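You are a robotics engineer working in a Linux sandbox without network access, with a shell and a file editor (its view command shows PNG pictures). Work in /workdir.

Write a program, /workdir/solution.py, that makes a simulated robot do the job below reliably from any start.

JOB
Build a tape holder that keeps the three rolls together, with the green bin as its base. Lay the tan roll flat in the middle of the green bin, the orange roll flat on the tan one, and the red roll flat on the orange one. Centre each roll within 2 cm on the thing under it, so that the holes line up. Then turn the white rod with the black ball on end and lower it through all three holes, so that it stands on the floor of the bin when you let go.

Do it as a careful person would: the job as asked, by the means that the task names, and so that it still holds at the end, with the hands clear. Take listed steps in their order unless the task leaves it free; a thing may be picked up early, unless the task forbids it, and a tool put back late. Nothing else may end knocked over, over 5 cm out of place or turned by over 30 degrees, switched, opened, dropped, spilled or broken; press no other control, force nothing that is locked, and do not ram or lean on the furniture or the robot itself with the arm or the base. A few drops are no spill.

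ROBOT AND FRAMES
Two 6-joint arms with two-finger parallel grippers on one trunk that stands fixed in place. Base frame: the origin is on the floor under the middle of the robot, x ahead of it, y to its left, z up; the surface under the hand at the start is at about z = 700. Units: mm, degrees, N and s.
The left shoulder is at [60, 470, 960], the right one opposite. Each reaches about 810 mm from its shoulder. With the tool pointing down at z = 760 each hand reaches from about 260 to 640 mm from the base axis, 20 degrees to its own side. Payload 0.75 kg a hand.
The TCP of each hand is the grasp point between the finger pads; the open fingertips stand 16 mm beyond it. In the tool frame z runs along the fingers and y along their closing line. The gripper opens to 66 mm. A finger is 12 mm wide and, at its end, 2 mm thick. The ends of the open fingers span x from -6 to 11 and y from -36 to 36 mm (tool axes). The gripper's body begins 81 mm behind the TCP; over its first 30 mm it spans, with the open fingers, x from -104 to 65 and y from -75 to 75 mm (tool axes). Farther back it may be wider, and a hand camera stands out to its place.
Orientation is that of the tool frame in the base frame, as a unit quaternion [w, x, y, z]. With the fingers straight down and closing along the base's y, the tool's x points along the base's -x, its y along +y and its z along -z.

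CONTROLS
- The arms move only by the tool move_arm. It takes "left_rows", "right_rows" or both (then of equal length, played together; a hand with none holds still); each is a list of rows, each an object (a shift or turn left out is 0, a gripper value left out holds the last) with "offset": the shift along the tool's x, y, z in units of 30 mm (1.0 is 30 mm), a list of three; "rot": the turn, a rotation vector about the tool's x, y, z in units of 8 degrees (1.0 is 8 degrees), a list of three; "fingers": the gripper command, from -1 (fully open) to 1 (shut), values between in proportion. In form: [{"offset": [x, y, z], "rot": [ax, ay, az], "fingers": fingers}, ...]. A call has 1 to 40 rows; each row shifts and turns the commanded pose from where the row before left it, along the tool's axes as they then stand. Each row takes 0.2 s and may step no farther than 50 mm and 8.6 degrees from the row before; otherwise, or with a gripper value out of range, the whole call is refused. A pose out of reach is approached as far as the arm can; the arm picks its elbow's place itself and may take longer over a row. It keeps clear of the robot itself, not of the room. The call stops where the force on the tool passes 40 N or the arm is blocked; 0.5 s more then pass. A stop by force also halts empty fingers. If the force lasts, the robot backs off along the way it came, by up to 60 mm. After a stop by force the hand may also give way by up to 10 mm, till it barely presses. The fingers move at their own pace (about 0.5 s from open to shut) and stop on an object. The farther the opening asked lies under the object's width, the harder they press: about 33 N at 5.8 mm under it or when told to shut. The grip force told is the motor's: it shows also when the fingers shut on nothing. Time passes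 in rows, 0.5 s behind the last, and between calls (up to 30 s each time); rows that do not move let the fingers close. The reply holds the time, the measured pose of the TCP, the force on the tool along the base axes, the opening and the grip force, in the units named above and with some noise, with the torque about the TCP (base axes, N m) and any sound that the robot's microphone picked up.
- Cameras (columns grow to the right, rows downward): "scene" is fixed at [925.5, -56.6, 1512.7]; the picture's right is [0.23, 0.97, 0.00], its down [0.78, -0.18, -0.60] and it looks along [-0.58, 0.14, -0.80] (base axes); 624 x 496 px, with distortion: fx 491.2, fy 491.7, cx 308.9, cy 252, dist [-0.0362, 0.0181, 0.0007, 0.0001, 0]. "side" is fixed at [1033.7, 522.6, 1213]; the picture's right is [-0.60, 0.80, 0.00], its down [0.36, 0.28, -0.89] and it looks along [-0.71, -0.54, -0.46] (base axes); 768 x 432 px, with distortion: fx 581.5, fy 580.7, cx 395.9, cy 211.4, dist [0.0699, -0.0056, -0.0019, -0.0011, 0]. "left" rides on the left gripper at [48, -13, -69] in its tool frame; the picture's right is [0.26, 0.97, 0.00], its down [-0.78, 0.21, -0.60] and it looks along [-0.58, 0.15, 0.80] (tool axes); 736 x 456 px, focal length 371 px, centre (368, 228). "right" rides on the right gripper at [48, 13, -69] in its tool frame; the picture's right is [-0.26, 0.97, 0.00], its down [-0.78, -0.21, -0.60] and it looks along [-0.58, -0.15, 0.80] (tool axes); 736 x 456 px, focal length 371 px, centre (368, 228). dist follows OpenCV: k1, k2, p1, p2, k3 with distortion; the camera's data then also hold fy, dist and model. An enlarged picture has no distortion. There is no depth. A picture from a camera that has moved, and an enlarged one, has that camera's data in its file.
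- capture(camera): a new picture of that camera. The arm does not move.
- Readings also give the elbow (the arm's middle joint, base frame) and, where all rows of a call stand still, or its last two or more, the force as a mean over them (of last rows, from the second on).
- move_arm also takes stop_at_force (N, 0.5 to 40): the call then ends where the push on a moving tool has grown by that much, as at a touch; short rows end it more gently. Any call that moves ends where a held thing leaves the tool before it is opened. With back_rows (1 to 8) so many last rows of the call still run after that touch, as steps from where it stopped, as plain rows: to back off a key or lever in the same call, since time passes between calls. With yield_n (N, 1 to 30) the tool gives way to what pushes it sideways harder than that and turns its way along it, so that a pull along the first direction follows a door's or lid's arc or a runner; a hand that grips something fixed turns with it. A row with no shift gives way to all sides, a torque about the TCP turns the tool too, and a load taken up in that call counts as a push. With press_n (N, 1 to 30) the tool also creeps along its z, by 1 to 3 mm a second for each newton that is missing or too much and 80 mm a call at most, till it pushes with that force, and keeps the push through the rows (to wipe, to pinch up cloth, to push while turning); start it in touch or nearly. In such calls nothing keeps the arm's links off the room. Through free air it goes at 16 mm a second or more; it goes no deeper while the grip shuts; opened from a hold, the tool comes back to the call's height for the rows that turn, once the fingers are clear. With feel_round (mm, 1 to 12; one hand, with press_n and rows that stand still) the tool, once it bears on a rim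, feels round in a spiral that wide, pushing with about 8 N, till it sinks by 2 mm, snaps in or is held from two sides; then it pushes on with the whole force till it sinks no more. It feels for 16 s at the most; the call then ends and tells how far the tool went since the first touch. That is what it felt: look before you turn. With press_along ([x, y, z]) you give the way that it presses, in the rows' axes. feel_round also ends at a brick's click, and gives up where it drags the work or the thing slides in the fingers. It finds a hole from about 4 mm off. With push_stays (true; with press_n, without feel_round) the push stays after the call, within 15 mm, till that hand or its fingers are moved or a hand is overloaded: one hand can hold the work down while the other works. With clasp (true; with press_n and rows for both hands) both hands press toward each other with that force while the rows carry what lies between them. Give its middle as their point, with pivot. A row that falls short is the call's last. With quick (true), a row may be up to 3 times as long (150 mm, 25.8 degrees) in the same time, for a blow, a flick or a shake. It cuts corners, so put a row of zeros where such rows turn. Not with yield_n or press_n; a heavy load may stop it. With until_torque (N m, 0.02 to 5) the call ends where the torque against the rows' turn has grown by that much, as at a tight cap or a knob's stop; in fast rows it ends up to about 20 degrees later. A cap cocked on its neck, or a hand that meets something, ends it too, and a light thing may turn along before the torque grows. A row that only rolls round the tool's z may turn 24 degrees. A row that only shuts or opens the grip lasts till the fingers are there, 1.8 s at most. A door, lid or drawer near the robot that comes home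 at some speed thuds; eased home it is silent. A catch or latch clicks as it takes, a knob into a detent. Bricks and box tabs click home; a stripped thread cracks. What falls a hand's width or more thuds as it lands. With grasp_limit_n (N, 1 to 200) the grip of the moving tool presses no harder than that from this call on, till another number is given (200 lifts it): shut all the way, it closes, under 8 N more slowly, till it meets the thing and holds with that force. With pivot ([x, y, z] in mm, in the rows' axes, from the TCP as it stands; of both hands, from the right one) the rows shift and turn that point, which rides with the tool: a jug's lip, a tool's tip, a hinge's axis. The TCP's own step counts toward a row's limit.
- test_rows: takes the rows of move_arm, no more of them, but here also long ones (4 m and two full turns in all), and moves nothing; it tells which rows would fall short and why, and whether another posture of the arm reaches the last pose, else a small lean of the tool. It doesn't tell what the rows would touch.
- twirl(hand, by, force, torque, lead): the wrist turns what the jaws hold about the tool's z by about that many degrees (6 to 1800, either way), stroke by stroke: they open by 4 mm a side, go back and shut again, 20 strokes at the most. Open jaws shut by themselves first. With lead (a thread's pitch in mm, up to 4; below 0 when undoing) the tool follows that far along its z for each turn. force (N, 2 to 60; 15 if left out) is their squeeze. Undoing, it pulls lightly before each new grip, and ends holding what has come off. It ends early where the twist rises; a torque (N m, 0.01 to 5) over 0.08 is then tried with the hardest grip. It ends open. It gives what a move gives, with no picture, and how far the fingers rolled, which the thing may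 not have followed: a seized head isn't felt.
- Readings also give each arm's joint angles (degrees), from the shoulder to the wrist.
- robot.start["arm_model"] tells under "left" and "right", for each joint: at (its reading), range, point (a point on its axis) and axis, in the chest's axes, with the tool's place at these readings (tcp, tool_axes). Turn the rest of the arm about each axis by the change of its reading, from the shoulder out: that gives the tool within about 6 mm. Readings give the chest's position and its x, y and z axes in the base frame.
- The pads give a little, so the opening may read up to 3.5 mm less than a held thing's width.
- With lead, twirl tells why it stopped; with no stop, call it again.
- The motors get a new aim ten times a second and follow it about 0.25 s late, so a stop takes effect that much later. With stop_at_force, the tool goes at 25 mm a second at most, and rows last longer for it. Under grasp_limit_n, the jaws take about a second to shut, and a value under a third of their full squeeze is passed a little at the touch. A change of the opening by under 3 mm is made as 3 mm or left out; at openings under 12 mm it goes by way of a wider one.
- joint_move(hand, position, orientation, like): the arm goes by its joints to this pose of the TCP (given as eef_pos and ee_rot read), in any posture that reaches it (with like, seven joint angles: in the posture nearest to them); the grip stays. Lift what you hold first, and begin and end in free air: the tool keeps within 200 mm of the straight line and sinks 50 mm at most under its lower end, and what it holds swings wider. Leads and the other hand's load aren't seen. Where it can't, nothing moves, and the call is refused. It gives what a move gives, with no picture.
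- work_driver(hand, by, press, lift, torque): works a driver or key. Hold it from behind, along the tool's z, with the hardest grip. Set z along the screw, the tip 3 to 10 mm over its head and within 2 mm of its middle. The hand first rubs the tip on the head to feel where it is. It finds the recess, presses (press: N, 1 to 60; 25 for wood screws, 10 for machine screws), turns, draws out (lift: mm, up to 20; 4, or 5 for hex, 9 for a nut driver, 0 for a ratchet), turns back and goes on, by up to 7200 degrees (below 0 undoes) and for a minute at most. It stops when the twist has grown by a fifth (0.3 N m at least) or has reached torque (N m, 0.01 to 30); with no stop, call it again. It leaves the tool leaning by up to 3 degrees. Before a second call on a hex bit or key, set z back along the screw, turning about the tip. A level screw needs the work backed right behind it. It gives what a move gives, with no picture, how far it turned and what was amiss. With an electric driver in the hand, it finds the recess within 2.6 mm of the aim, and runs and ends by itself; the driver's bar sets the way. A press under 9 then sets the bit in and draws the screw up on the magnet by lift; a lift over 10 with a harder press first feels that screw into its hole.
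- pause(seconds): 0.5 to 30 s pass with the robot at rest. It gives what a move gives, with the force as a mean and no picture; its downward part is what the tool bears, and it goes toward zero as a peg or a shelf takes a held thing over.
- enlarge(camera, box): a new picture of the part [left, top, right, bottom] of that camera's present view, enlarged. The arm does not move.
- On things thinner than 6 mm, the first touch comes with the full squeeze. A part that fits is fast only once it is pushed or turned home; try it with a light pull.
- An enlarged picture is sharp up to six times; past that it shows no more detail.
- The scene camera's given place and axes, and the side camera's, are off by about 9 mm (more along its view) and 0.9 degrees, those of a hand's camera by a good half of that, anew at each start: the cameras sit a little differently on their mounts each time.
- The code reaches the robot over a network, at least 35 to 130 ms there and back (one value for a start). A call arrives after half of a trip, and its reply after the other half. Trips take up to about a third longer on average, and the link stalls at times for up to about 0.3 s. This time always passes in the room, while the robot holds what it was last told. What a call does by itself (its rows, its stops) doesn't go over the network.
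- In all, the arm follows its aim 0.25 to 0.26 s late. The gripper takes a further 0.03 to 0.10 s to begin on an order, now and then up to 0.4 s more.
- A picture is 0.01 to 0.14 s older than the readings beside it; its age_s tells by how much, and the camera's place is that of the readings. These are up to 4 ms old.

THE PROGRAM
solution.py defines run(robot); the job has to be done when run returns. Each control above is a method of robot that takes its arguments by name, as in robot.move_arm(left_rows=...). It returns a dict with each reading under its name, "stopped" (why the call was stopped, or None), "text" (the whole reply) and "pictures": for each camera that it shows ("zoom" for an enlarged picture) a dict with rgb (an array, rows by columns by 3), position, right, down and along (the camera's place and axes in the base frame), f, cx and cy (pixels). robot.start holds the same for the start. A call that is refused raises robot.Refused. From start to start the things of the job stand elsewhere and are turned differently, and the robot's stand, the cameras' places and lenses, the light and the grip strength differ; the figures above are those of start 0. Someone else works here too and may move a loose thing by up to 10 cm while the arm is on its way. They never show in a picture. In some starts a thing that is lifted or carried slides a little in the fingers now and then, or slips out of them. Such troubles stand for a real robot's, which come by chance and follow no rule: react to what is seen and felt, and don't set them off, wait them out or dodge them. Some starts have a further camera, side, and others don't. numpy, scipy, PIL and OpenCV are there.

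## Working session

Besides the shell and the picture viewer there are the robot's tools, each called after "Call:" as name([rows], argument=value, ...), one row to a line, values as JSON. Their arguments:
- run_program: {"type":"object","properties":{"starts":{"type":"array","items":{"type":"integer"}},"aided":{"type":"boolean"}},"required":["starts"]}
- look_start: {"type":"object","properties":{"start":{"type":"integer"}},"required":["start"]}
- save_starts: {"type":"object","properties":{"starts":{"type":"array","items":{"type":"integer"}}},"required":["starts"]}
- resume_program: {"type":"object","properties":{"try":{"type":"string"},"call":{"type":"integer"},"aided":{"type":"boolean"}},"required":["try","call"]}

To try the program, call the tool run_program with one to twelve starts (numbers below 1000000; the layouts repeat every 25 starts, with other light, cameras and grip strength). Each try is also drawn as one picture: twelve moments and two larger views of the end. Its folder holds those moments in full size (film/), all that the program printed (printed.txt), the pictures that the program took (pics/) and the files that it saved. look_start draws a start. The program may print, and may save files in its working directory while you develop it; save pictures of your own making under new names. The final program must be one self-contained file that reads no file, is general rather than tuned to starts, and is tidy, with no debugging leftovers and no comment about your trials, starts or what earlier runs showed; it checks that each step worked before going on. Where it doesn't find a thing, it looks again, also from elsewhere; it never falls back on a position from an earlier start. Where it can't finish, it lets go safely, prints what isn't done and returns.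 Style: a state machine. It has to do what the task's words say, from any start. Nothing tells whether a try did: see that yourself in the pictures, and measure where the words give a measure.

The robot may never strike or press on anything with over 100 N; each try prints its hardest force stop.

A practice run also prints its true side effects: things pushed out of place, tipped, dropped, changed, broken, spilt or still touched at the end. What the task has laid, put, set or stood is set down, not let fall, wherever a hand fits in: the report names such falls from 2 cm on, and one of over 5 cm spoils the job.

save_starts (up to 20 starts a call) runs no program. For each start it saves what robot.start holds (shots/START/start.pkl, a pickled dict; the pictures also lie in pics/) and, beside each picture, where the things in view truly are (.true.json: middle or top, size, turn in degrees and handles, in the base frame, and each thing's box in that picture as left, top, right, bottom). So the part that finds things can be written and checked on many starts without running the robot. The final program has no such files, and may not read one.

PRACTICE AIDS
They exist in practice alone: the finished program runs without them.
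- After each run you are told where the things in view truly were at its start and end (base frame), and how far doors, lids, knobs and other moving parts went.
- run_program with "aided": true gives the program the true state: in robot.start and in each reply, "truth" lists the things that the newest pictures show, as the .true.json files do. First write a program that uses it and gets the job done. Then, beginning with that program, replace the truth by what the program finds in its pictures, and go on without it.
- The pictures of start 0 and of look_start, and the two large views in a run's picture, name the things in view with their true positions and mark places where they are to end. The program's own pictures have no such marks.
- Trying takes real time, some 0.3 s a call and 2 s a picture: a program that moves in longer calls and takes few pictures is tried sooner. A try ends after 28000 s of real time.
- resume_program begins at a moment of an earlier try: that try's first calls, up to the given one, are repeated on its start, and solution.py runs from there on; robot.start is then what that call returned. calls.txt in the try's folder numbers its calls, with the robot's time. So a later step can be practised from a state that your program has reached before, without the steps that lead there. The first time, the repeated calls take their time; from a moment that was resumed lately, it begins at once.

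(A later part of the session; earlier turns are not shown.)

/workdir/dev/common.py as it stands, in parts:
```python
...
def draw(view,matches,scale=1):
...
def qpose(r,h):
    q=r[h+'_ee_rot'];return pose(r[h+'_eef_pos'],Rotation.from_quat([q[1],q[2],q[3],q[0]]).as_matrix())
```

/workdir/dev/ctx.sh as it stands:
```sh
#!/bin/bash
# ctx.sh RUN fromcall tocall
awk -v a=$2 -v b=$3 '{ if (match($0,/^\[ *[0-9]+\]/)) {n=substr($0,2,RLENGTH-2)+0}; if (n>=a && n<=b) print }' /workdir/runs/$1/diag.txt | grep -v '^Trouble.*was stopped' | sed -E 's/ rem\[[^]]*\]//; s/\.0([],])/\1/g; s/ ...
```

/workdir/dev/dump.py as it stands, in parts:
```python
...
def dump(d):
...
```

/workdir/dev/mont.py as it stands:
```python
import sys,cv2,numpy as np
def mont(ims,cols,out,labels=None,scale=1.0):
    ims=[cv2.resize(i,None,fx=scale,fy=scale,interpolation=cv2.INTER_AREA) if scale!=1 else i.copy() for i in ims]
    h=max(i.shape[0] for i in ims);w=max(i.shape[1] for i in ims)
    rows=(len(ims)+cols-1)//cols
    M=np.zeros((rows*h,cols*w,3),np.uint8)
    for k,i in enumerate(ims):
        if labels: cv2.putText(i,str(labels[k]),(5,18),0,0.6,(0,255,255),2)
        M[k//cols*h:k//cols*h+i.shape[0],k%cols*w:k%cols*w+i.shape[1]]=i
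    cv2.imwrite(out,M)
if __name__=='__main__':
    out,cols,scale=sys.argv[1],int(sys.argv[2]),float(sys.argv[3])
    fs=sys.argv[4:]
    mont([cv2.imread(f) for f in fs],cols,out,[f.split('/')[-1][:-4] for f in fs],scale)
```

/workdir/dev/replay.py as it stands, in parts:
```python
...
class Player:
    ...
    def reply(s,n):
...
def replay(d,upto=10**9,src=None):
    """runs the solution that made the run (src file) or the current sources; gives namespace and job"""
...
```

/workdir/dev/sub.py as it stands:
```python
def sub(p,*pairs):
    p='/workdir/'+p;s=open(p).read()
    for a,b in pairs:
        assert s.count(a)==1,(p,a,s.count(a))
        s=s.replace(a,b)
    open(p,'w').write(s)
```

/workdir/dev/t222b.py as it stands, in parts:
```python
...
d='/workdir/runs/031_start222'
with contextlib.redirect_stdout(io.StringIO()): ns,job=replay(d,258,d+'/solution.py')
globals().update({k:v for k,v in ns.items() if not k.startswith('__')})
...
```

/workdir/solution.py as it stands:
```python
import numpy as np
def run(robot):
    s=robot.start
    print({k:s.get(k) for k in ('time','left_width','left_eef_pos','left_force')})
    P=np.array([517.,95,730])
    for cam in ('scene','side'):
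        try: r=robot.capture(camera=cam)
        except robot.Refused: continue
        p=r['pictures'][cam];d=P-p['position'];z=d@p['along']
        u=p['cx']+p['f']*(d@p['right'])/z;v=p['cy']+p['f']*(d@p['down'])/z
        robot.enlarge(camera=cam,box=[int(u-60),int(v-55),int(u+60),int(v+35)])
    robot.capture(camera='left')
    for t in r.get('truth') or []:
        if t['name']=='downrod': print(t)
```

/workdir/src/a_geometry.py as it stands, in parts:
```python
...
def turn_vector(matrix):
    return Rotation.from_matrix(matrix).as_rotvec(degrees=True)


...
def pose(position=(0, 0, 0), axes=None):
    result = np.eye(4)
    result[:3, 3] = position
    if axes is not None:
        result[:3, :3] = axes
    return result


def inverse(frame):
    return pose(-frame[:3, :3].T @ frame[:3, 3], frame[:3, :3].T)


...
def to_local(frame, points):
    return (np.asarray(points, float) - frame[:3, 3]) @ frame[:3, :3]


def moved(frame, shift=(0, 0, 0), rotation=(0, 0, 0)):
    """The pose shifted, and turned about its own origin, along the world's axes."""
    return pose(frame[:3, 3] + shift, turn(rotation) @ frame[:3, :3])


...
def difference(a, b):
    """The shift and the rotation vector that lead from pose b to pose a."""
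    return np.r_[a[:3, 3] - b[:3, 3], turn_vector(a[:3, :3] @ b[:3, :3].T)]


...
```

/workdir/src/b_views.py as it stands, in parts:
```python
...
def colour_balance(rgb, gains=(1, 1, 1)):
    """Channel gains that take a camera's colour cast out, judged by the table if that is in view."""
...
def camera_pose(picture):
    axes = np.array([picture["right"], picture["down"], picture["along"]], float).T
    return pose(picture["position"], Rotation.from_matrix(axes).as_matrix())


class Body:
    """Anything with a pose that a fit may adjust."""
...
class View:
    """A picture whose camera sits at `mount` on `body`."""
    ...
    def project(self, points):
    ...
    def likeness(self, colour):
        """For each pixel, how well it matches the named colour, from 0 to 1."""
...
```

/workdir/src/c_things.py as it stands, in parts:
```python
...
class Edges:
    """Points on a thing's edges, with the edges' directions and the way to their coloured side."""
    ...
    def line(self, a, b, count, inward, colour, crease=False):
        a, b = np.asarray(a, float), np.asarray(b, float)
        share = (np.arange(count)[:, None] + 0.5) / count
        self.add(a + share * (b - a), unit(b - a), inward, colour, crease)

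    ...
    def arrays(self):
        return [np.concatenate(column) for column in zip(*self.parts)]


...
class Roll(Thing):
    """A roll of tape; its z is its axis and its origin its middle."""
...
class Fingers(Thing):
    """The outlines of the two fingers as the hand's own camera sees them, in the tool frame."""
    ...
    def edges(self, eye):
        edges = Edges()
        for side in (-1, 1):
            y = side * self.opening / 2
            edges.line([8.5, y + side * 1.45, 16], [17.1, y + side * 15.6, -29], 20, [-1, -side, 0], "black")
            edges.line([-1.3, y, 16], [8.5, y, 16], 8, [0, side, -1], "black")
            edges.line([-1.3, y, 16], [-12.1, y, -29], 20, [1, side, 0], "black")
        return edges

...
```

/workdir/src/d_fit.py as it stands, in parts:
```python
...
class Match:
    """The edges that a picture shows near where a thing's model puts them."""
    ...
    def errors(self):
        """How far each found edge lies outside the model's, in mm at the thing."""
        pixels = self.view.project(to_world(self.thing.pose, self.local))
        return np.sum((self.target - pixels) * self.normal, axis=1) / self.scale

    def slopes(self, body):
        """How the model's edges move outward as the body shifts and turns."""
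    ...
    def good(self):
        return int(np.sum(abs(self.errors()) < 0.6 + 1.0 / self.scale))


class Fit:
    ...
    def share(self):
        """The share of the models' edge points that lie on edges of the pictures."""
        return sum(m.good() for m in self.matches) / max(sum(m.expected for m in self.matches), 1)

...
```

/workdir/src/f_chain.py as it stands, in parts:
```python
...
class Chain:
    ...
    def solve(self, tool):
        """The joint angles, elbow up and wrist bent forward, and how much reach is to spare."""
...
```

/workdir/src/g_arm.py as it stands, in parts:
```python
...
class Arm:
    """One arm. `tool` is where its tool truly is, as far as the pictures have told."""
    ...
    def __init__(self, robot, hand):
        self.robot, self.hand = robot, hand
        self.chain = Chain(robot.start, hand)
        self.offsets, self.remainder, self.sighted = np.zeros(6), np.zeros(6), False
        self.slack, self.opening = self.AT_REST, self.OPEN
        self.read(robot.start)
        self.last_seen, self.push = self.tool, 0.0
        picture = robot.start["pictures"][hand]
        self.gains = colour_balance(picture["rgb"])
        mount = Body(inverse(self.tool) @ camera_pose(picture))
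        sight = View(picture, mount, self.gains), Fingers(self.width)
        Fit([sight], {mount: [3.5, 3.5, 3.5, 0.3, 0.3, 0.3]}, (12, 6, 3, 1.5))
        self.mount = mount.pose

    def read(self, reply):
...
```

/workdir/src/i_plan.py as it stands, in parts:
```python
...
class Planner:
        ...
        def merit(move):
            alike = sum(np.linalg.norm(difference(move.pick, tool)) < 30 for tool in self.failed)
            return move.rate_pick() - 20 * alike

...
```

View /tmp/m.png

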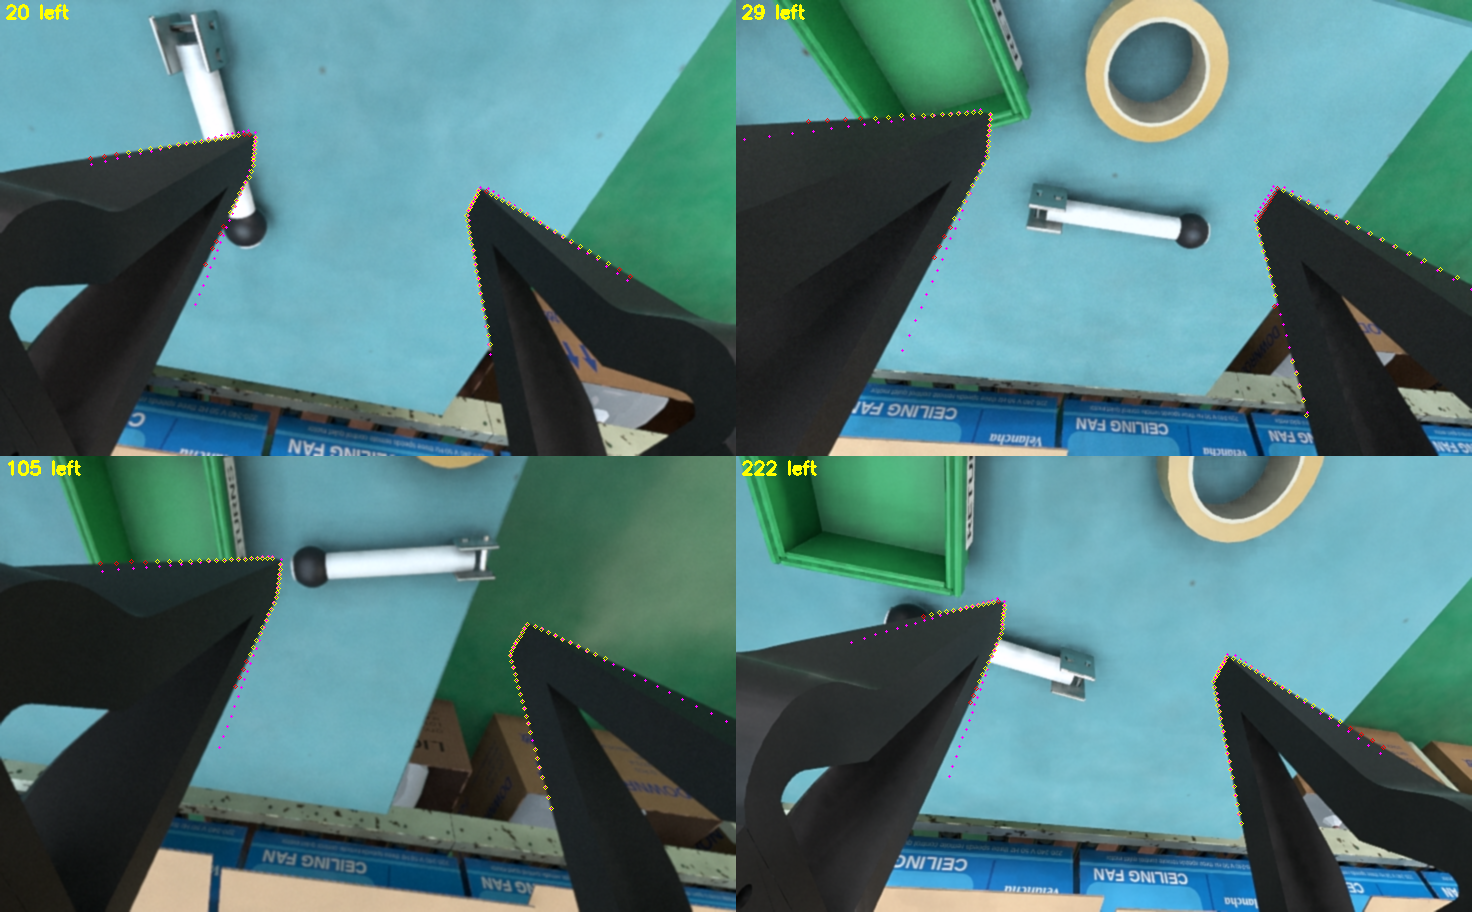

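```bash
cd /workdir/dev && cat > mount2.py <<'E'
from common import *
from PIL import Image
import re
seen={}
for d in sorted(glob.glob('/workdir/shots/*'))+sorted(glob.glob('/workdir/runs/*_start*')):
    n=int(re.findall(r'(\d+)$',d)[0])
    if os.path.exists(d+'/pics/000_left.png') and n not in seen and (os.path.exists(d+'/log.pkl') or os.path.exists(d+'/start.pkl')): seen[n]=d
def load(n,h):
    d=seen[n]
    s=pickle.load(open(d+'/start.pkl','rb')) if os.path.exists(d+'/start.pkl') else pickle.load(open(d+'/log.pkl','rb'))[0][2]
    p=dict(s['pictures'][h])
    if 'rgb' not in p: p['rgb']=np.array(Image.open(f'{d}/pics/000_{h}.png').convert('RGB'))
    return p,inverse(qpose(s,h))@camera_pose(p),s[h+'_width']
if __name__=='__main__':
    rows=[];ims=[];labels=[]
    for n in sorted(seen):
        for h in HANDS:
            p,nominal,w=load(n,h);res=[]
            mount=Body(nominal);v=View(p,mount,colour_balance(p['rgb']))
            Fit([(v,Fingers(w))],{mount:[3.5,3.5,3.5,.3,.3,.3]},(12,6,3,1.5));old=to_local(nominal,mount.position)
            for s in (0,-9,9):
                mount.pose=nominal@pose(s*UP)
                f=Fit([(v,Fingers(w))],{mount:[20,20,20,.6,.6,.6]},(12,6,3,1.5,1,1))
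                res.append((f.share(),f.merit(),to_local(nominal,mount.position),mount.pose,f))
            b=max(res,key=lambda r:r[1]);mount.pose=b[3]
            rows.append((n,h,res[0][0],b[0],max(np.linalg.norm(b[2]-r[2]) for r in res),b[2],turn_vector(nominal[:3,:3].T@b[3][:3,:3]),nominal[:3,3],np.linalg.norm(old-b[2])))
            if b[0]<0.85 or rows[-1][4]>1 or rows[-1][8]>2.5: print(n,h,nominal[:3,3].round(),p['f'],'share %.2f best %.2f'%(res[0][0],b[0]),'old',old,*[r[2] for r in res],rows[-1][6])
            if (n,h) in((222,'left'),(29,'left'),(20,'left'),(105,'left')): ims.append(draw(v,b[4].matches));labels.append(f'{n} {h}')
    for h in HANDS:
        R=[r for r in rows if r[1]==h]
        print(h,len(R),np.percentile([r[3] for r in R],[0,5,25,50]),'sd',np.std([r[5] for r in R],axis=0),'mean',np.mean([r[5] for r in R],axis=0),'max',np.max(np.abs([r[5] for r in R]),axis=0),'rot',np.mean([r[6] for r in R],axis=0),np.std([r[6] for r in R],axis=0),'nominal sd',np.std([r[7] for r in R],axis=0),'old err',np.percentile([r[8] for r in R],[50,90,100]))
    mont(ims,2,'/tmp/m.png',labels,1.0)
E
python3 mount2.py
```

```text
0 left [ 48. -12. -69.] 370.9 share 0.83 best 0.84 old [ 2.1  -3.96  6.32] [ 2.07 -3.94  6.67] [ 2.07 -3.94  6.65] [ 2.07 -3.95  6.68] [0.24 0.06 0.06]
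0 right [ 49.  12. -70.] 370.9 share 0.79 best 0.79 old [ 1.65  4.4  -3.96] [ 2.03  5.   -4.93] [ 2.02  5.   -4.95] [ 2.02  5.   -4.91] [ 0.2  -0.07 -0.12]
1 right [ 47.  13. -70.] 370.9 share 0.80 best 0.80 old [-4.02 -5.69  4.81] [-4.16 -5.96  5.2 ] [-4.16 -5.96  5.18] [-4.16 -5.96  5.21] [ 0.14 -0.05 -0.12]
3 left [ 49. -13. -69.] 370.9 share 0.76 best 0.77 old [ 2.69 -0.85 -4.28] [ 1.95 -0.09 -7.18] [ 1.95 -0.1  -7.21] [ 1.95 -0.08 -7.16] [ 0.19  0.05 -0.15]
3 right [ 48.  12. -70.] 370.9 share 0.79 best 0.79 old [ 2.47  2.21 -4.79] [ 3.87  3.72 -9.21] [ 3.87  3.71 -9.23] [ 3.86  3.72 -9.18] [ 0.25 -0.06  0.16]
4 left [ 48. -13. -69.] 370.9 share 0.76 best 0.76 old [-3.38  0.06 -4.58] [-4.53  1.15 -8.11] [-4.53  1.16 -8.15] [-4.53  1.15 -8.08] [ 0.23  0.   -0.2 ]
4 right [ 46.  13. -70.] 370.9 share 0.83 best 0.84 old [-7.36  2.96 -7.16] [ -7.13   4.82 -11.22] [ -7.13   4.82 -11.24] [ -7.14   4.82 -11.19] [ 0.24 -0.08  0.12]
5 left [ 47. -13. -69.] 370.9 share 0.76 best 0.77 old [ 2.28 -0.88 -4.87] [ 2.16 -0.4  -6.15] [ 2.14 -0.4  -6.15] [ 2.15 -0.42 -6.09] [ 0.23  0.   -0.18]
6 left [ 49. -13. -69.] 370.9 share 0.73 best 0.74 old [-4.77  0.51 -2.54] [-5.95  1.67 -5.98] [-5.96  1.75 -6.05] [-5.95  1.65 -5.93] [ 0.23 -0.01 -0.24]
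6 right [ 48.  11. -69.] 370.9 share 0.83 best 0.83 old [-1.26  0.96  1.66] [-1.24  1.22  1.72] [-1.23  1.22  1.7 ] [-1.24  1.22  1.74] [ 0.26 -0.06  0.06]
7 left [ 48. -12. -69.] 370.9 share 0.82 best 0.82 old [-1.88  1.3  -0.  ] [-2.14  1.76 -0.62] [-2.14  1.77 -0.64] [-2.13  1.77 -0.6 ] [ 0.28  0.02 -0.19]
9 left [ 47. -12. -69.] 370.9 share 0.84 best 0.85 old [5.92 0.07 0.54] [6.13 0.2  0.53] [6.13 0.23 0.53] [6.13 0.2  0.55] [ 0.21 -0.   -0.01]
9 right [ 48.  14. -70.] 370.9 share 0.80 best 0.80 old [-3.24 -0.35  2.4 ] [-3.29 -0.15  2.52] [-3.3  -0.15  2.51] [-3.3  -0.14  2.54] [ 0.23 -0.04  0.08]
10 right [ 47.  12. -69.] 370.9 share 0.81 best 0.81 old [-0.57  0.97 -7.95] [  0.35   2.75 -12.55] [  0.35   2.75 -12.57] [  0.35   2.74 -12.53] [ 0.23 -0.09 -0.05]
11 left [ 47. -13. -69.] 370.9 share 0.77 best 0.77 old [ 1.59 -4.96 -3.66] [ 1.08 -4.63 -5.53] [ 1.08 -4.63 -5.55] [ 1.08 -4.63 -5.51] [ 0.22  0.03 -0.17]
12 left [ 47. -13. -69.] 370.9 share 0.81 best 0.81 old [-0.61 -0.87 -6.68] [ -1.76   0.27 -10.64] [ -1.77   0.25 -10.67] [ -1.76   0.28 -10.61] [ 0.25  0.06 -0.1 ]
13 left [ 47. -12. -69.] 370.9 share 0.83 best 0.83 old [-3.21 -1.01  1.17] [-3.39 -0.77  1.14] [-3.39 -0.77  1.12] [-3.39 -0.78  1.16] [ 0.3   0.05 -0.1 ]
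13 right [ 48.  13. -70.] 370.9 share 0.82 best 0.82 old [ 1.2   1.12 -3.01] [ 1.93  2.01 -5.17] [ 1.93  2.01 -5.2 ] [ 1.92  2.01 -5.16] [ 0.28 -0.06  0.15]
14 left [ 48. -13. -69.] 370.9 share 0.80 best 0.80 old [ 0.75 -1.2  -5.  ] [ 0.23 -0.54 -6.95] [ 0.23 -0.54 -6.97] [ 0.23 -0.54 -6.93] [ 0.24  0.03 -0.09]
14 right [ 47.  13. -70.] 370.9 share 0.78 best 0.80 old [6.65 1.75 3.4 ] [6.83 1.48 4.05] [6.84 1.61 3.9 ] [6.81 1.43 4.14] [0.21 0.01 0.28]
15 left [ 48. -12. -69.] 370.9 share 0.83 best 0.84 old [-0.71  0.89  0.68] [-0.9   1.08  0.73] [-0.87  1.07  0.76] [-0.88  1.07  0.81] [ 0.28  0.03 -0.2 ]
16 left [ 48. -13. -69.] 370.9 share 0.78 best 0.78 old [-0.88  0.79  1.47] [-0.97  0.99  1.53] [-0.97  0.99  1.51] [-0.97  0.98  1.54] [ 0.23  0.05 -0.12]
16 right [ 48.  12. -70.] 370.9 share 0.84 best 0.84 old [-0.99  2.64 -4.31] [-0.62  3.46 -5.75] [-0.62  3.46 -5.77] [-0.62  3.45 -5.73] [ 0.27 -0.06  0.09]
17 left [ 47. -12. -69.] 370.9 share 0.81 best 0.81 old [ 3.6  -2.31 -0.65] [ 3.73 -2.18 -0.73] [ 3.73 -2.18 -0.74] [ 3.73 -2.18 -0.71] [ 0.23  0.02 -0.1 ]
17 right [ 48.  13. -70.] 370.9 share 0.78 best 0.78 old [-0.06 -2.36 -5.21] [ 0.46 -1.85 -6.96] [ 0.46 -1.85 -6.98] [ 0.46 -1.85 -6.94] [ 0.24 -0.07  0.03]
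18 left [ 48. -12. -69.] 370.9 share 0.75 best 0.75 old [-4.1   0.65 -4.45] [-5.33  1.69 -8.01] [-5.33  1.69 -8.03] [-5.33  1.7  -7.98] [ 0.22  0.05 -0.09]
19 left [ 48. -12. -69.] 370.9 share 0.76 best 0.76 old [ 1.01 -5.36  6.08] [ 0.84 -6.13  7.44] [ 0.84 -6.13  7.43] [ 0.84 -6.13  7.46] [ 0.2   0.02 -0.08]
19 right [ 49.  12. -70.] 370.9 share 0.86 best 0.86 old [ 0.88 -0.12 -4.19] [ 1.57  0.79 -6.53] [ 1.57  0.79 -6.55] [ 1.57  0.79 -6.51] [ 0.3  -0.02  0.21]
20 left [ 47. -13. -67.] 370.9 share 0.79 best 0.80 old [ 1.82  0.46 -8.17] [  0.87   2.59 -13.82] [  0.87   2.59 -13.84] [  0.86   2.58 -13.8 ] [0.21 0.08 0.03]
21 left [ 48. -13. -69.] 370.9 share 0.77 best 0.77 old [ 1.19 -2.69 -2.44] [ 1.21 -2.66 -2.69] [ 1.21 -2.66 -2.71] [ 1.21 -2.66 -2.68] [ 0.21  0.01 -0.13]
21 right [ 48.  12. -70.] 370.9 share 0.81 best 0.81 old [ 2.26 -1.39  2.12] [ 2.32 -1.48  2.61] [ 2.33 -1.47  2.59] [ 2.32 -1.48  2.63] [0.28 0.01 0.2 ]
23 left [ 47. -13. -69.] 370.9 share 0.73 best 0.73 old [ 0.72 -1.26 -2.85] [ 0.47 -0.73 -3.89] [ 0.46 -0.73 -3.92] [ 0.47 -0.71 -3.86] [ 0.21  0.   -0.24]
24 left [ 48. -12. -69.] 370.9 share 0.85 best 0.85 old [ 2.35 -2.    8.96] [ 2.29 -2.3   9.88] [ 2.29 -2.3   9.86] [ 2.29 -2.31  9.89] [ 0.26  0.04 -0.13]
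25 left [ 48. -12. -69.] 370.9 share 0.76 best 0.76 old [-7.3   2.62  3.52] [-7.71  2.97  3.12] [-5.78  6.76 -5.71] [-7.71  2.96  3.15] [ 0.22 -0.03 -0.29]
25 right [ 49.  12. -69.] 370.9 share 0.79 best 0.80 old [-3.55 -2.51  0.71] [-3.56 -2.45  0.73] [-3.57 -2.45  0.71] [-3.57 -2.45  0.74] [ 0.2  -0.07 -0.04]
27 right [ 47.  13. -70.] 370.9 share 0.81 best 0.81 old [ 0.63  0.43 -3.98] [ 1.65  1.52 -7.26] [ 1.65  1.51 -7.28] [ 1.65  1.52 -7.23] [ 0.25 -0.05  0.21]
28 right [ 49.  12. -70.] 370.9 share 0.90 best 0.90 old [5.73 2.71 8.03] [5.66 2.59 8.85] [ 1.15  7.68 -6.51] [5.66 2.58 8.87] [0.24 0.13 0.26]
29 left [ 48. -12. -69.] 370.9 share 0.70 best 0.71 old [-3.87  4.33  1.33] [-6.46  0.32 10.71] [-4.3   4.18  2.39] [-6.4   0.21 11.04] [ 0.12 -0.06 -0.34]
30 left [ 47. -12. -69.] 370.9 share 0.76 best 0.76 old [-2.2   2.43 -5.03] [-3.08  3.53 -7.97] [-3.1   3.54 -8.05] [-3.07  3.51 -7.91] [ 0.23 -0.   -0.11]
30 right [ 47.  13. -69.] 370.9 share 0.82 best 0.82 old [-0.32 -2.71  7.91] [-0.22 -3.43  9.23] [-0.22 -3.43  9.21] [-0.22 -3.43  9.24] [ 0.25 -0.02  0.23]
31 left [ 47. -12. -69.] 370.9 share 0.77 best 0.80 old [ 1.34  0.93 -2.05] [ 0.49  2.39 -5.32] [ 0.47  2.57 -5.8 ] [ 0.65  2.16 -4.62] [ 0.25  0.06 -0.38]
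32 left [ 47. -12. -69.] 370.9 share 0.84 best 0.84 old [-0.92 -0.46  1.53] [-1.   -0.3   1.73] [-1.   -0.3   1.71] [-1.   -0.3   1.74] [ 0.3   0.03 -0.19]
34 left [ 49. -13. -69.] 370.9 share 0.82 best 0.83 old [ 4.18  2.98 -0.46] [ 4.22  3.37 -0.57] [ 4.22  3.37 -0.58] [ 4.23  3.37 -0.55] [ 0.25  0.06 -0.14]
35 right [ 48.  14. -69.] 370.9 share 0.83 best 0.83 old [1.16 3.6  0.27] [ 1.54  4.34 -0.73] [ 1.54  4.34 -0.75] [ 1.54  4.34 -0.72] [ 0.29 -0.04  0.23]
38 right [ 47.  13. -70.] 370.9 share 0.84 best 0.84 old [ 1.69 -1.8   8.4 ] [ 1.65 -2.21  9.35] [ 1.65 -2.21  9.34] [ 1.64 -2.22  9.37] [0.23 0.06 0.19]
100 right [ 49.  13. -70.] 370.9 share 0.77 best 0.77 old [ 1.73 -0.65 -3.69] [ 2.45  0.01 -5.85] [ 2.45  0.01 -5.86] [ 2.45  0.01 -5.82] [ 0.23 -0.06  0.08]
101 left [ 48. -13. -69.] 370.9 share 0.82 best 0.82 old [ 1.05  1.99 -1.83] [ 0.52  2.8  -3.57] [ 0.51  2.8  -3.58] [ 0.52  2.81 -3.54] [ 0.24  0.05 -0.26]
101 right [ 47.  12. -70.] 370.9 share 0.82 best 0.83 old [-0.39 -1.77 -2.62] [-0.06 -1.4  -3.72] [-0.06 -1.4  -3.73] [-0.06 -1.39 -3.7 ] [ 0.23 -0.03  0.17]
102 right [ 48.  13. -69.] 370.9 share 0.82 best 0.82 old [-3.21  3.64 -4.02] [-2.71  4.71 -6.17] [-2.7   4.71 -6.2 ] [-2.71  4.7  -6.15] [ 0.27 -0.07  0.18]
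103 right [ 47.  12. -69.] 370.9 share 0.77 best 0.78 old [ 2.09 -2.98 -3.32] [ 2.85 -2.44 -5.51] [ 2.85 -2.45 -5.51] [ 2.85 -2.44 -5.5 ] [ 0.22 -0.03  0.16]
104 left [ 47. -13. -69.] 370.9 share 0.77 best 0.77 old [-7.31 -0.02 -0.07] [-7.95  0.54 -1.41] [-7.95  0.54 -1.43] [-7.95  0.54 -1.39] [ 0.22 -0.03 -0.17]
105 left [ 47. -12. -69.] 370.9 share 0.73 best 0.73 old [-7.73  4.78  0.61] [-8.91  6.02 -2.05] [-7.69  8.6  -8.49] [-8.88  6.01 -1.96] [ 0.21 -0.   -0.37]
105 right [ 48.  14. -70.] 370.9 share 0.79 best 0.79 old [0.26 6.22 1.46] [0.46 7.1  0.98] [0.47 7.1  0.95] [0.48 7.03 1.05] [ 0.34 -0.06  0.32]
106 left [ 48. -12. -69.] 370.9 share 0.76 best 0.77 old [ 0.25 -2.13 -3.5 ] [-0.6  -1.41 -6.31] [-0.6  -1.42 -6.33] [-0.6  -1.42 -6.28] [ 0.19  0.04 -0.2 ]
106 right [ 49.  13. -70.] 370.9 share 0.77 best 0.77 old [4.01 1.74 3.09] [4.17 1.46 3.85] [4.18 1.46 3.81] [4.16 1.45 3.88] [ 0.23 -0.02  0.27]
107 left [ 48. -13. -69.] 370.9 share 0.76 best 0.78 old [ 3.02 -3.48  6.07] [ 2.88 -4.2   7.37] [ 2.88 -4.18  7.32] [ 2.89 -4.21  7.42] [ 0.21  0.02 -0.23]
108 left [ 47. -13. -69.] 370.9 share 0.85 best 0.85 old [-4.15  2.18  6.5 ] [-4.18  2.27  6.89] [-4.18  2.27  6.87] [-4.18  2.27  6.9 ] [ 0.26 -0.02 -0.11]
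109 left [ 49. -13. -69.] 370.9 share 0.75 best 0.76 old [ 4.18 -0.75 -4.75] [ 4.47 -0.61 -5.38] [ 4.46 -0.61 -5.41] [ 4.46 -0.61 -5.38] [ 0.2  -0.03 -0.18]
110 left [ 47. -12. -69.] 370.9 share 0.78 best 0.81 old [-5.23 -2.78 -0.88] [-5.78 -2.71 -2.  ] [-5.96 -2.54 -2.64] [-5.71 -2.77 -1.74] [ 0.13  0.02 -0.05]
110 right [ 48.  14. -70.] 370.9 share 0.77 best 0.77 old [ 6.4  -0.49 -1.29] [ 7.2   0.08 -3.02] [ 7.19  0.08 -3.05] [ 7.2   0.08 -3.  ] [ 0.23 -0.02  0.12]
111 left [ 47. -12. -69.] 370.9 share 0.79 best 0.80 old [-4.93 -0.43 10.59] [-5.   -1.09 11.88] [-5.   -1.08 11.87] [-5.  -1.1 11.9] [ 0.2  -0.05 -0.25]
111 right [ 48.  14. -70.] 370.9 share 0.77 best 0.77 old [-0.09  0.   -0.84] [-0.    0.21 -0.95] [-0.    0.21 -0.96] [-0.    0.21 -0.93] [ 0.24 -0.07  0.02]
214 left [ 47. -12. -69.] 370.9 share 0.74 best 0.74 old [-3.27  0.99 -1.47] [-4.1   1.81 -3.75] [-4.11  1.78 -3.79] [-4.09  1.82 -3.69] [ 0.24  0.03 -0.21]
222 left [ 46. -13. -66.] 370.9 share 0.79 best 0.79 old [-0.24 -2.46 -8.3 ] [ -2.41  -0.74 -16.36] [ -2.41  -0.74 -16.38] [ -2.41  -0.73 -16.33] [ 0.17  0.06 -0.02]
222 right [ 47.  12. -69.] 370.9 share 0.79 best 0.80 old [ 3.32  1.9  -1.48] [ 3.86  2.51 -2.75] [ 3.86  2.51 -2.76] [ 3.86  2.5  -2.73] [ 0.26 -0.05  0.1 ]
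left 52 [0.71 0.73 0.77 0.81] sd [3.45 3.35 6.66] mean [-0.67  1.44 -0.24] max [ 8.91  9.49 16.36] rot [ 0.26  0.03 -0.14] [0.07 0.04 0.12] nominal sd [0.67 0.49 0.53] old err [ 0.98  3.9  10.86]
right 52 [0.77 0.77 0.8  0.85] sd [3.   2.89 6.13] mean [0.25 1.8  1.1 ] max [ 7.73  9.38 13.98] rot [ 0.28 -0.03  0.15] [0.05 0.05 0.13] nominal sd [0.71 0.73 0.19] old err [0.83 2.46 5.02]
```

View /tmp/m.png

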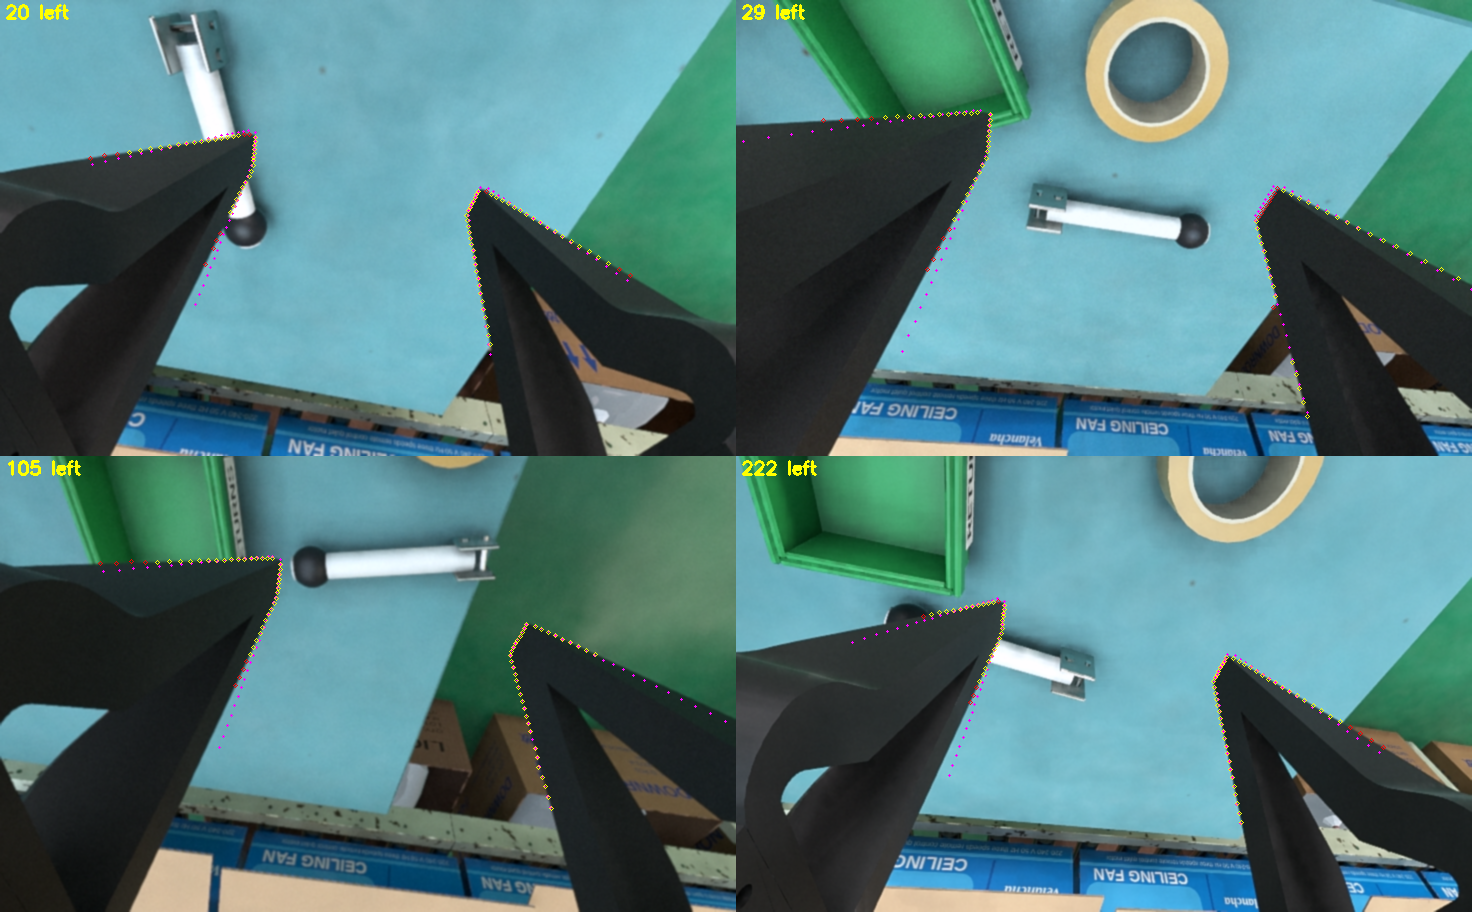

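```bash
cd /workdir/dev && cat > mount3.py <<'E'
from mount2 import *
from scipy.optimize import least_squares
class F2(Thing):
    name,radius='fingers',80.
    def __init__(s,w,par): super().__init__();s.w=w;s.par=par
    def edges(s,eye):
        e=Edges();a=s.par
        for side in(-1,1):
            y=side*s.w/2
            e.line([a[0],y+side*a[1],a[10]],[a[2],y+side*a[3],-29],20,[-1,-side,0],'black')
            e.line([a[4],y+side*a[5],a[10]],[a[0],y+side*a[5],a[10]],8,[0,side,-1],'black')
            e.line([a[4],y+side*a[5],a[10]],[a[6],y+side*a[7],-29],20,[1,side,0],'black')
        return e
    def gap(s,p): return np.ones(p.shape[:-1])
par=np.array([8.5,1.45,17.1,15.6,-1.3,0,-12.1,0,0,0,16.])
data=[]
for n in sorted(seen):
    for h in HANDS:
        p,nominal,w=load(n,h);mount=Body(nominal);v=View(p,mount,colour_balance(p['rgb']));v.likeness('black')
        v.maps={'black':v.maps['black']}
        data.append((n,h,v,nominal,w,mount))
        if len(data)>=104: break
free=[0,1,2,3,4,5,6,7]
for it in range(5):
    A=np.zeros((len(free),)*2);b=np.zeros(len(free));stats=[]
    for n,h,v,nominal,w,mount in data:
        best=None
        for s in ((0,-9,9) if it==0 else (None,)):
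            if s is not None: mount.pose=nominal@pose(s*UP)
            f=Fit([(v,F2(w,par))],{mount:[20,20,20,.3,.3,.3] if it==0 else [20,20,20,1e-3,1e-3,1e-3]},(12,6,3,1.5,1,1) if it==0 else (2,2))
            if best is None or f.merit()>best[0]: best=f.merit(),mount.pose
        mount.pose=best[1]
        for k in range(2):
            m=Match(v,F2(w,par),2.0);L0=F2(w,par).edges(None).arrays()[0]
            idx=[np.argmin(np.linalg.norm(L0-l,axis=1)) for l in m.local]
            e=m.errors();J=[]
            for j in free:
                q=par.copy();q[j]+=.01;L=F2(w,q).edges(None).arrays()[0][idx]
                J.append(np.sum((v.project(L)-v.project(m.local))*m.normal,axis=1)/m.scale/.01)
            J=np.array(J).T;S=m.slopes(mount);wt=1/(0.12**2)/(1+(e/0.5)**2)/3
            Rn=nominal[:3,:3];Pt=Rn@np.diag(1/np.array([3.,3,6.3])**2)@Rn.T
            P=np.zeros((6,6));P[:3,:3]=Pt;P[3:,3:]=np.eye(3)/0.5**2
            d=difference(nominal,mount.pose)
            H=S.T@(S*wt[:,None])+P;g=S.T@(e*wt)+P@d;B=S.T@(J*wt[:,None])
            if k==1:
                A+=J.T@(J*wt[:,None])-B.T@np.linalg.solve(H,B);b+=J.T@(e*wt)-B.T@np.linalg.solve(H,g)
            st=np.linalg.solve(H,g);mount.pose=moved(mount.pose,st[:3],st[3:])
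        stats.append(np.r_[to_local(nominal,mount.position),turn_vector(Rn.T@mount.pose[:3,:3]),m.good()/m.expected,np.median(abs(e))])
    step=np.linalg.solve(A+np.eye(len(free))*.05,b);par[free]+=step
    stats=np.array(stats);print(it,par,'sd',np.sqrt(np.diag(np.linalg.inv(A))),'\n  mean',stats.mean(0),'sd',stats.std(0))
pickle.dump((par,{(n,h):m.pose for n,h,_,_,_,m in data}),open('mounts.pkl','wb'))
ims=[];labels=[]
for n,h,v,nominal,w,mount in data:
    if (n,h) in((222,'left'),(29,'left'),(20,'left'),(105,'left')):
        ims.append(draw(v,[Match(v,F2(w,par),2)]));labels.append(f'{n}');print(n,to_local(nominal,mount.position))
mont(ims,2,'/tmp/m.png',labels,1.0)
E
python3 mount3.py
```

```text
0 [  8.69   1.81  18.03  20.41  -0.89  -0.54 -16.64   3.52   0.     0.    16.  ] sd [0.36 0.29 0.36 0.38 0.35 0.2  0.39 0.22] 
  mean [-0.13  5.05  0.62  2.7  -0.05 -0.    0.99  0.08] sd [2.93 2.71 6.42 0.44 1.03 0.33 0.02 0.03]
1 [  8.78   1.8   18.19  20.35  -0.82  -0.53 -16.68   3.75   0.     0.    16.  ] sd [0.36 0.29 0.36 0.38 0.36 0.2  0.39 0.22] 
  mean [-0.22  0.02  1.25  0.15 -0.01  0.    0.99  0.04] sd [3.04 2.92 6.45 0.32 0.34 0.29 0.02 0.01]
2 [  8.79   1.78  18.2   20.3   -0.81  -0.54 -16.64   3.73   0.     0.    16.  ] sd [0.36 0.28 0.36 0.38 0.36 0.2  0.39 0.22] 
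  mean [-0.23 -0.26  1.09 -0.01  0.    0.    0.99  0.01] sd [3.08 2.92 6.46 0.32 0.32 0.29 0.02 0.  ]
3 [  8.79   1.77  18.2   20.29  -0.81  -0.54 -16.62   3.72   0.     0.    16.  ] sd [0.36 0.28 0.36 0.38 0.36 0.2  0.39 0.22] 
  mean [-0.24 -0.25  1.09 -0.    0.    0.    0.99  0.01] sd [3.08 2.92 6.46 0.32 0.32 0.29 0.02 0.  ]
4 [  8.79   1.77  18.2   20.29  -0.81  -0.54 -16.62   3.72   0.     0.    16.  ] sd [0.36 0.28 0.36 0.38 0.36 0.2  0.39 0.22] 
  mean [-0.24 -0.25  1.09  0.    0.    0.    0.99  0.01] sd [3.07 2.92 6.46 0.32 0.32 0.29 0.02 0.  ]
20 [  1.56   0.61 -13.08]
29 [-5.81 -1.2  12.51]
105 [-8.94  4.14 -1.14]
222 [ -1.79  -1.78 -15.57]
```

View /tmp/m.png

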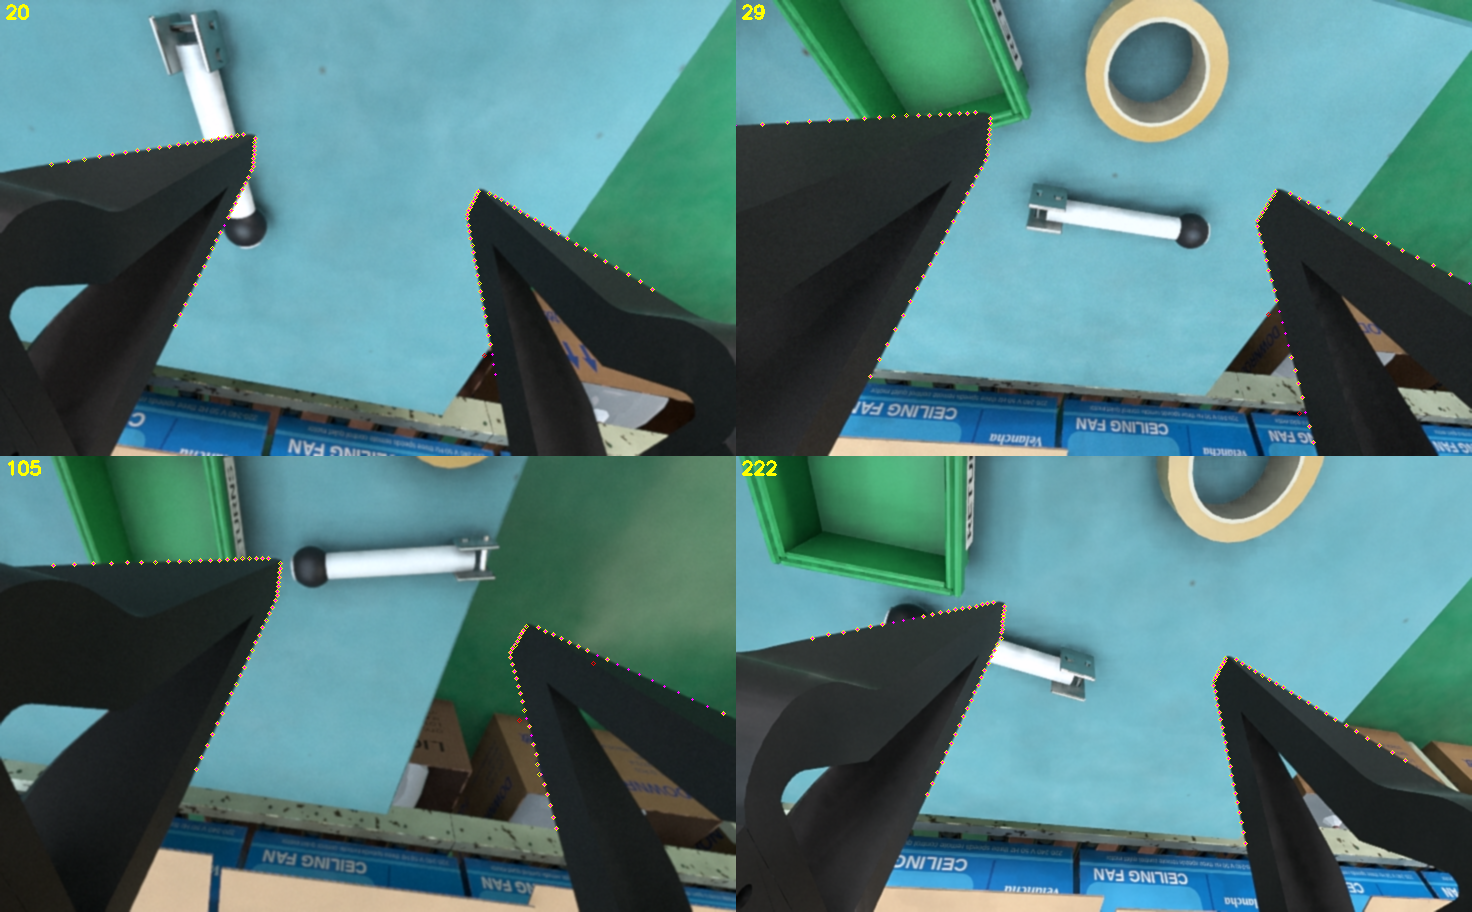

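```bash
cd /workdir && python3 - <<'E'
import sys;sys.path.insert(0,'dev')
from sub import sub
sub('src/c_things.py',('''            edges.line([8.5, y + side * 1.45, 16], [17.1, y + side * 15.6, -29], 20, [-1, -side, 0], "black")
            edges.line([-1.3, y, 16], [8.5, y, 16], 8, [0, side, -1], "black")
            edges.line([-1.3, y, 16], [-12.1, y, -29], 20, [1, side, 0], "black")
''','''            heel = [-0.81, y - side * 0.54, 16]
            edges.line([8.79, y + side * 1.77, 16], [18.2, y + side * 20.29, -29], 20, [-1, -side, 0], "black")
            edges.line(heel, [8.79, *heel[1:]], 8, [0, side, -1], "black")
            edges.line(heel, [-16.62, y + side * 3.72, -29], 20, [1, side, 0], "black")
'''))
sub('src/g_arm.py',('''        mount = Body(inverse(self.tool) @ camera_pose(picture))
        sight = View(picture, mount, self.gains), Fingers(self.width)
        Fit([sight], {mount: [3.5, 3.5, 3.5, 0.3, 0.3, 0.3]}, (12, 6, 3, 1.5))
        self.mount = mount.pose
''','''        self.mount = self.find_mount(picture)

    def find_mount(self, picture):
        """The camera's true pose on the hand, from how it shows the fingers. It may be far off along its view."""
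        given, options = inverse(self.tool) @ camera_pose(picture), []
        view = View(picture, Body(given), self.gains)
        for shift in (0, -7, 7, -14, 14):
            view.body.pose = given @ pose(shift * UP)
            fit = Fit([(view, Fingers(self.width))], {view.body: [25, 25, 25, 2, 2, 2]}, (12, 6, 3, 1.5, 1))
            options.append((fit.merit(), view.body.pose))
        return max(options, key=lambda option: option[0])[1]
'''))
E
cd dev && cat > mount4.py <<'E'
from mount2 import *
import types
par,M=pickle.load(open('mounts.pkl','rb'));D=[];t0=time.time()
for (n,h),ref in M.items():
    p,nominal,w=load(n,h)
    a=types.SimpleNamespace(tool=camera_pose(p)@inverse(nominal),gains=colour_balance(p['rgb']),width=w)
    m=Arm.find_mount(a,p);d=difference(m,ref);D.append(d)
    if np.linalg.norm(d[:3])>.6 or np.linalg.norm(d[3:])>.35: print(n,h,d,to_local(nominal,ref[:3,3]))
D=np.array(D);print(D.mean(0),D.std(0),abs(D).max(0),(time.time()-t0)/len(D))
E
python3 mount4.py
```

```text
[-0.   -0.01  0.02 -0.   -0.   -0.  ] [0.03 0.07 0.03 0.03 0.02 0.02] [0.09 0.29 0.12 0.13 0.11 0.1 ] 0.08955385593267587
```

```bash
cd /workdir && dev/ctx.sh 031_start214 14 70
```

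```text
[14] survey ->PLAN gauge[-12.8 41.8] tan[-4.3 0.2 0] orange[4 -0.6 0] red[3.3 2.7 0] rod[-2.9 4.1 0] holder 1
[14] plan ->APPROACH tan roll left pick[465 -119 -0 0]
[19] approach->PLAN w43.9 tool[451.1 285.1 837.6] off[0 0 0 0 0 0] true[412 281 724] tilt0 est-true[-4.4 0.3 0] tilt0.0
[19] plan ->APPROACH tan roll left pick[383 -94 0 10]
[25] approach->GRASP w43.9 tool[374.8 314.4 780.6] off[1.5 -0.4 0 -2.4 0.7 2.2] true[412 281 724] tilt0 est-true[-4.4 0.2 0] tilt0.0
 probe w19.2 phase13.9
 probe w16.3 phase-6.1
 probe w16.1 phase-2.8
[34] grasp ->LIFT w16.1 tool[376.4 313.4 736.3] true[413 284 724] tilt0 est-true[-5.4 -2.8 0] tilt0.0 phase-2.8
[36] lift ->CARRY w16.1 tool[376.6 315.8 767.8] true[413 286 755] tilt0 est-true[-4.7 0.2 1.3] tilt1.0 held[-2.8 -43.4 11.1] ax[9.4 0.7 -56.5]
[41] carry ->ALIGN w16.1 tool[380.3 72.1 835] true[424 58 823] tilt7 est-true[-15.7 228.2 -66.7] tilt1.0 at[512 -123 2 16] held[-2.8 -43.4 11.1] ax[9.4 0.7 -56.5]
[42] align ->TROUBLE w16.1 tool[380.3 72.1 835] true[424 57 823] tilt7 est-true[-2.2 1.5 1.7] tilt7.4 inbin[4 0.1 93] ph4.0 held[-2.8 -43.4 11.1] ax[9.4 0.7 -56.5]
Trouble in ALIGN: the tan roll isn't seen in the fingers
[44] recover ->TROUBLE w16.1 tool[380.5 71.4 835.4] true[424 57 823] tilt7 est-true[-2 0.7 2.1] tilt7.5 held[-2.8 -43.4 11.1] ax[9.4 0.7 -56.5]
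Trouble in RECOVER: the tan roll isn't seen in the fingers
[46] recover ->TROUBLE w16.1 tool[380.6 71.1 835.5] true[424 57 823] tilt7 est-true[-1.9 0.4 2.2] tilt7.5 held[-2.8 -43.4 11.1] ax[9.4 0.7 -56.5]
Trouble in RECOVER: the tan roll isn't seen in the fingers
[48] recover ->TROUBLE w16.1 tool[380.7 70.9 835.5] true[424 57 823] tilt7 est-true[-1.8 0.2 2.2] tilt7.5 held[-2.8 -43.4 11.1] ax[9.4 0.7 -56.5]
Trouble in RECOVER: the tan roll isn't seen in the fingers
[50] recover ->TROUBLE w16.1 tool[380.9 70.7 835.4] true[424 56 823] tilt7 est-true[-1.6 1 2.1] tilt7.5 held[-2.8 -43.4 11.1] ax[9.4 0.7 -56.5]
Trouble in RECOVER: the tan roll isn't seen in the fingers
[52] recover ->TROUBLE w16.1 tool[380.9 70.5 835.3] true[424 56 823] tilt7 est-true[-1.6 0.8 2] tilt7.5 held[-2.8 -43.4 11.1] ax[9.4 0.7 -56.5]
Trouble in RECOVER: the tan roll isn't seen in the fingers
[52] recover ->SINK w16.1 tool[380.9 70.5 835.3] true[424 56 823] tilt7 est-true[-1.6 0.8 2] tilt7.5 held[-2.8 -43.4 11.1] ax[9.4 0.7 -56.5]
[58] sink ->WITHDRAW w16.6 tool[383.7 63.2 742.8] true[424 54 733] tilt4 est-true[1.4 -0.2 92] tilt7.5
[60] withdraw->SURVEY w31.4 tool[385 80.3 794.1] true[423 55 730] tilt0 est-true[1.4 -1.2 95] tilt7.5
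[67] survey ->PLAN gauge[-2.9 -1.7] tan[-0.3 -0.6 0.3] orange[4.1 -1.1 0] red[3.4 2.1 0] rod[-2.8 3.5 0] holder 2
[67] plan ->APPROACH orange roll right pick[432 128 0 20]
```

```bash
cd /workdir/dev && cat > t214.py <<'E'
from replay import *
import io,contextlib
d='/workdir/runs/031_start214'
with contextlib.redirect_stdout(io.StringIO()): ns,job=replay(d,41,d+'/solution.py')
m=job.move;a=m.arm;P=Player(d);ims=[];labels=[]
import types
newmount=Arm.find_mount(types.SimpleNamespace(tool=qpose(P.start,'left'),gains=colour_balance(P.start['pictures']['left']['rgb']),width=65.9),P.start['pictures']['left'])
print(difference(newmount,a.mount))
for n in (36,42):
    p=P.reply(n)['pictures']['left']
    for mount in (a.mount,newmount):
        g=colour_balance(p['rgb'],a.gains);v=View(p,Body(np.eye(4)),g,mount);t=Roll('tan',48);t.pose=m.held
        f=Fit([(v,t)],{t:[6,2,8,4,8,4]},(10,6,3,1.5));print(n,g,f.matches[0].good(),f.matches[0].expected,difference(t.pose,m.held))
    ims.append(draw(v,f.matches));labels.append(str(n))
    ims.append(cv2.cvtColor((v.likeness('warm')*255).astype(np.uint8),cv2.COLOR_GRAY2BGR));labels.append('warm')
hsv=cv2.cvtColor(v.rgb,cv2.COLOR_RGB2HSV)
for x,y in ((400,100),(500,100),(600,150),(650,250),(350,200),(600,300)): print(x,y,hsv[y,x])
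mont(ims,2,'/tmp/m.png',labels,1.0)
E
python3 t214.py
```

```text
[ 1.  -0.5 -0.9  0.2  0.4  0.1]
36 [1. 1. 1.] 86 147 [-0.3  0.1  0.3 -0.  -0.5 -0. ]
36 [1. 1. 1.] 86 149 [ 1.1 -0.5  0.2 -0.4 -0.2 -0.1]
42 [0.9 1.  1. ] 62 174 [-0.1  0.   0.2 -0.  -0.3 -0. ]
42 [0.9 1.  1. ] 63 176 [ 1.  -0.5  0.5 -0.5 -0.3 -0.1]
400 100 [97.   0.2  1. ]
500 100 [196.4   0.3   0.4]
600 150 [164.7   0.6   0.7]
650 250 [161.    0.6   0.7]
350 200 [156.6   0.3   0.4]
600 300 [179.    0.3   0.2]
```

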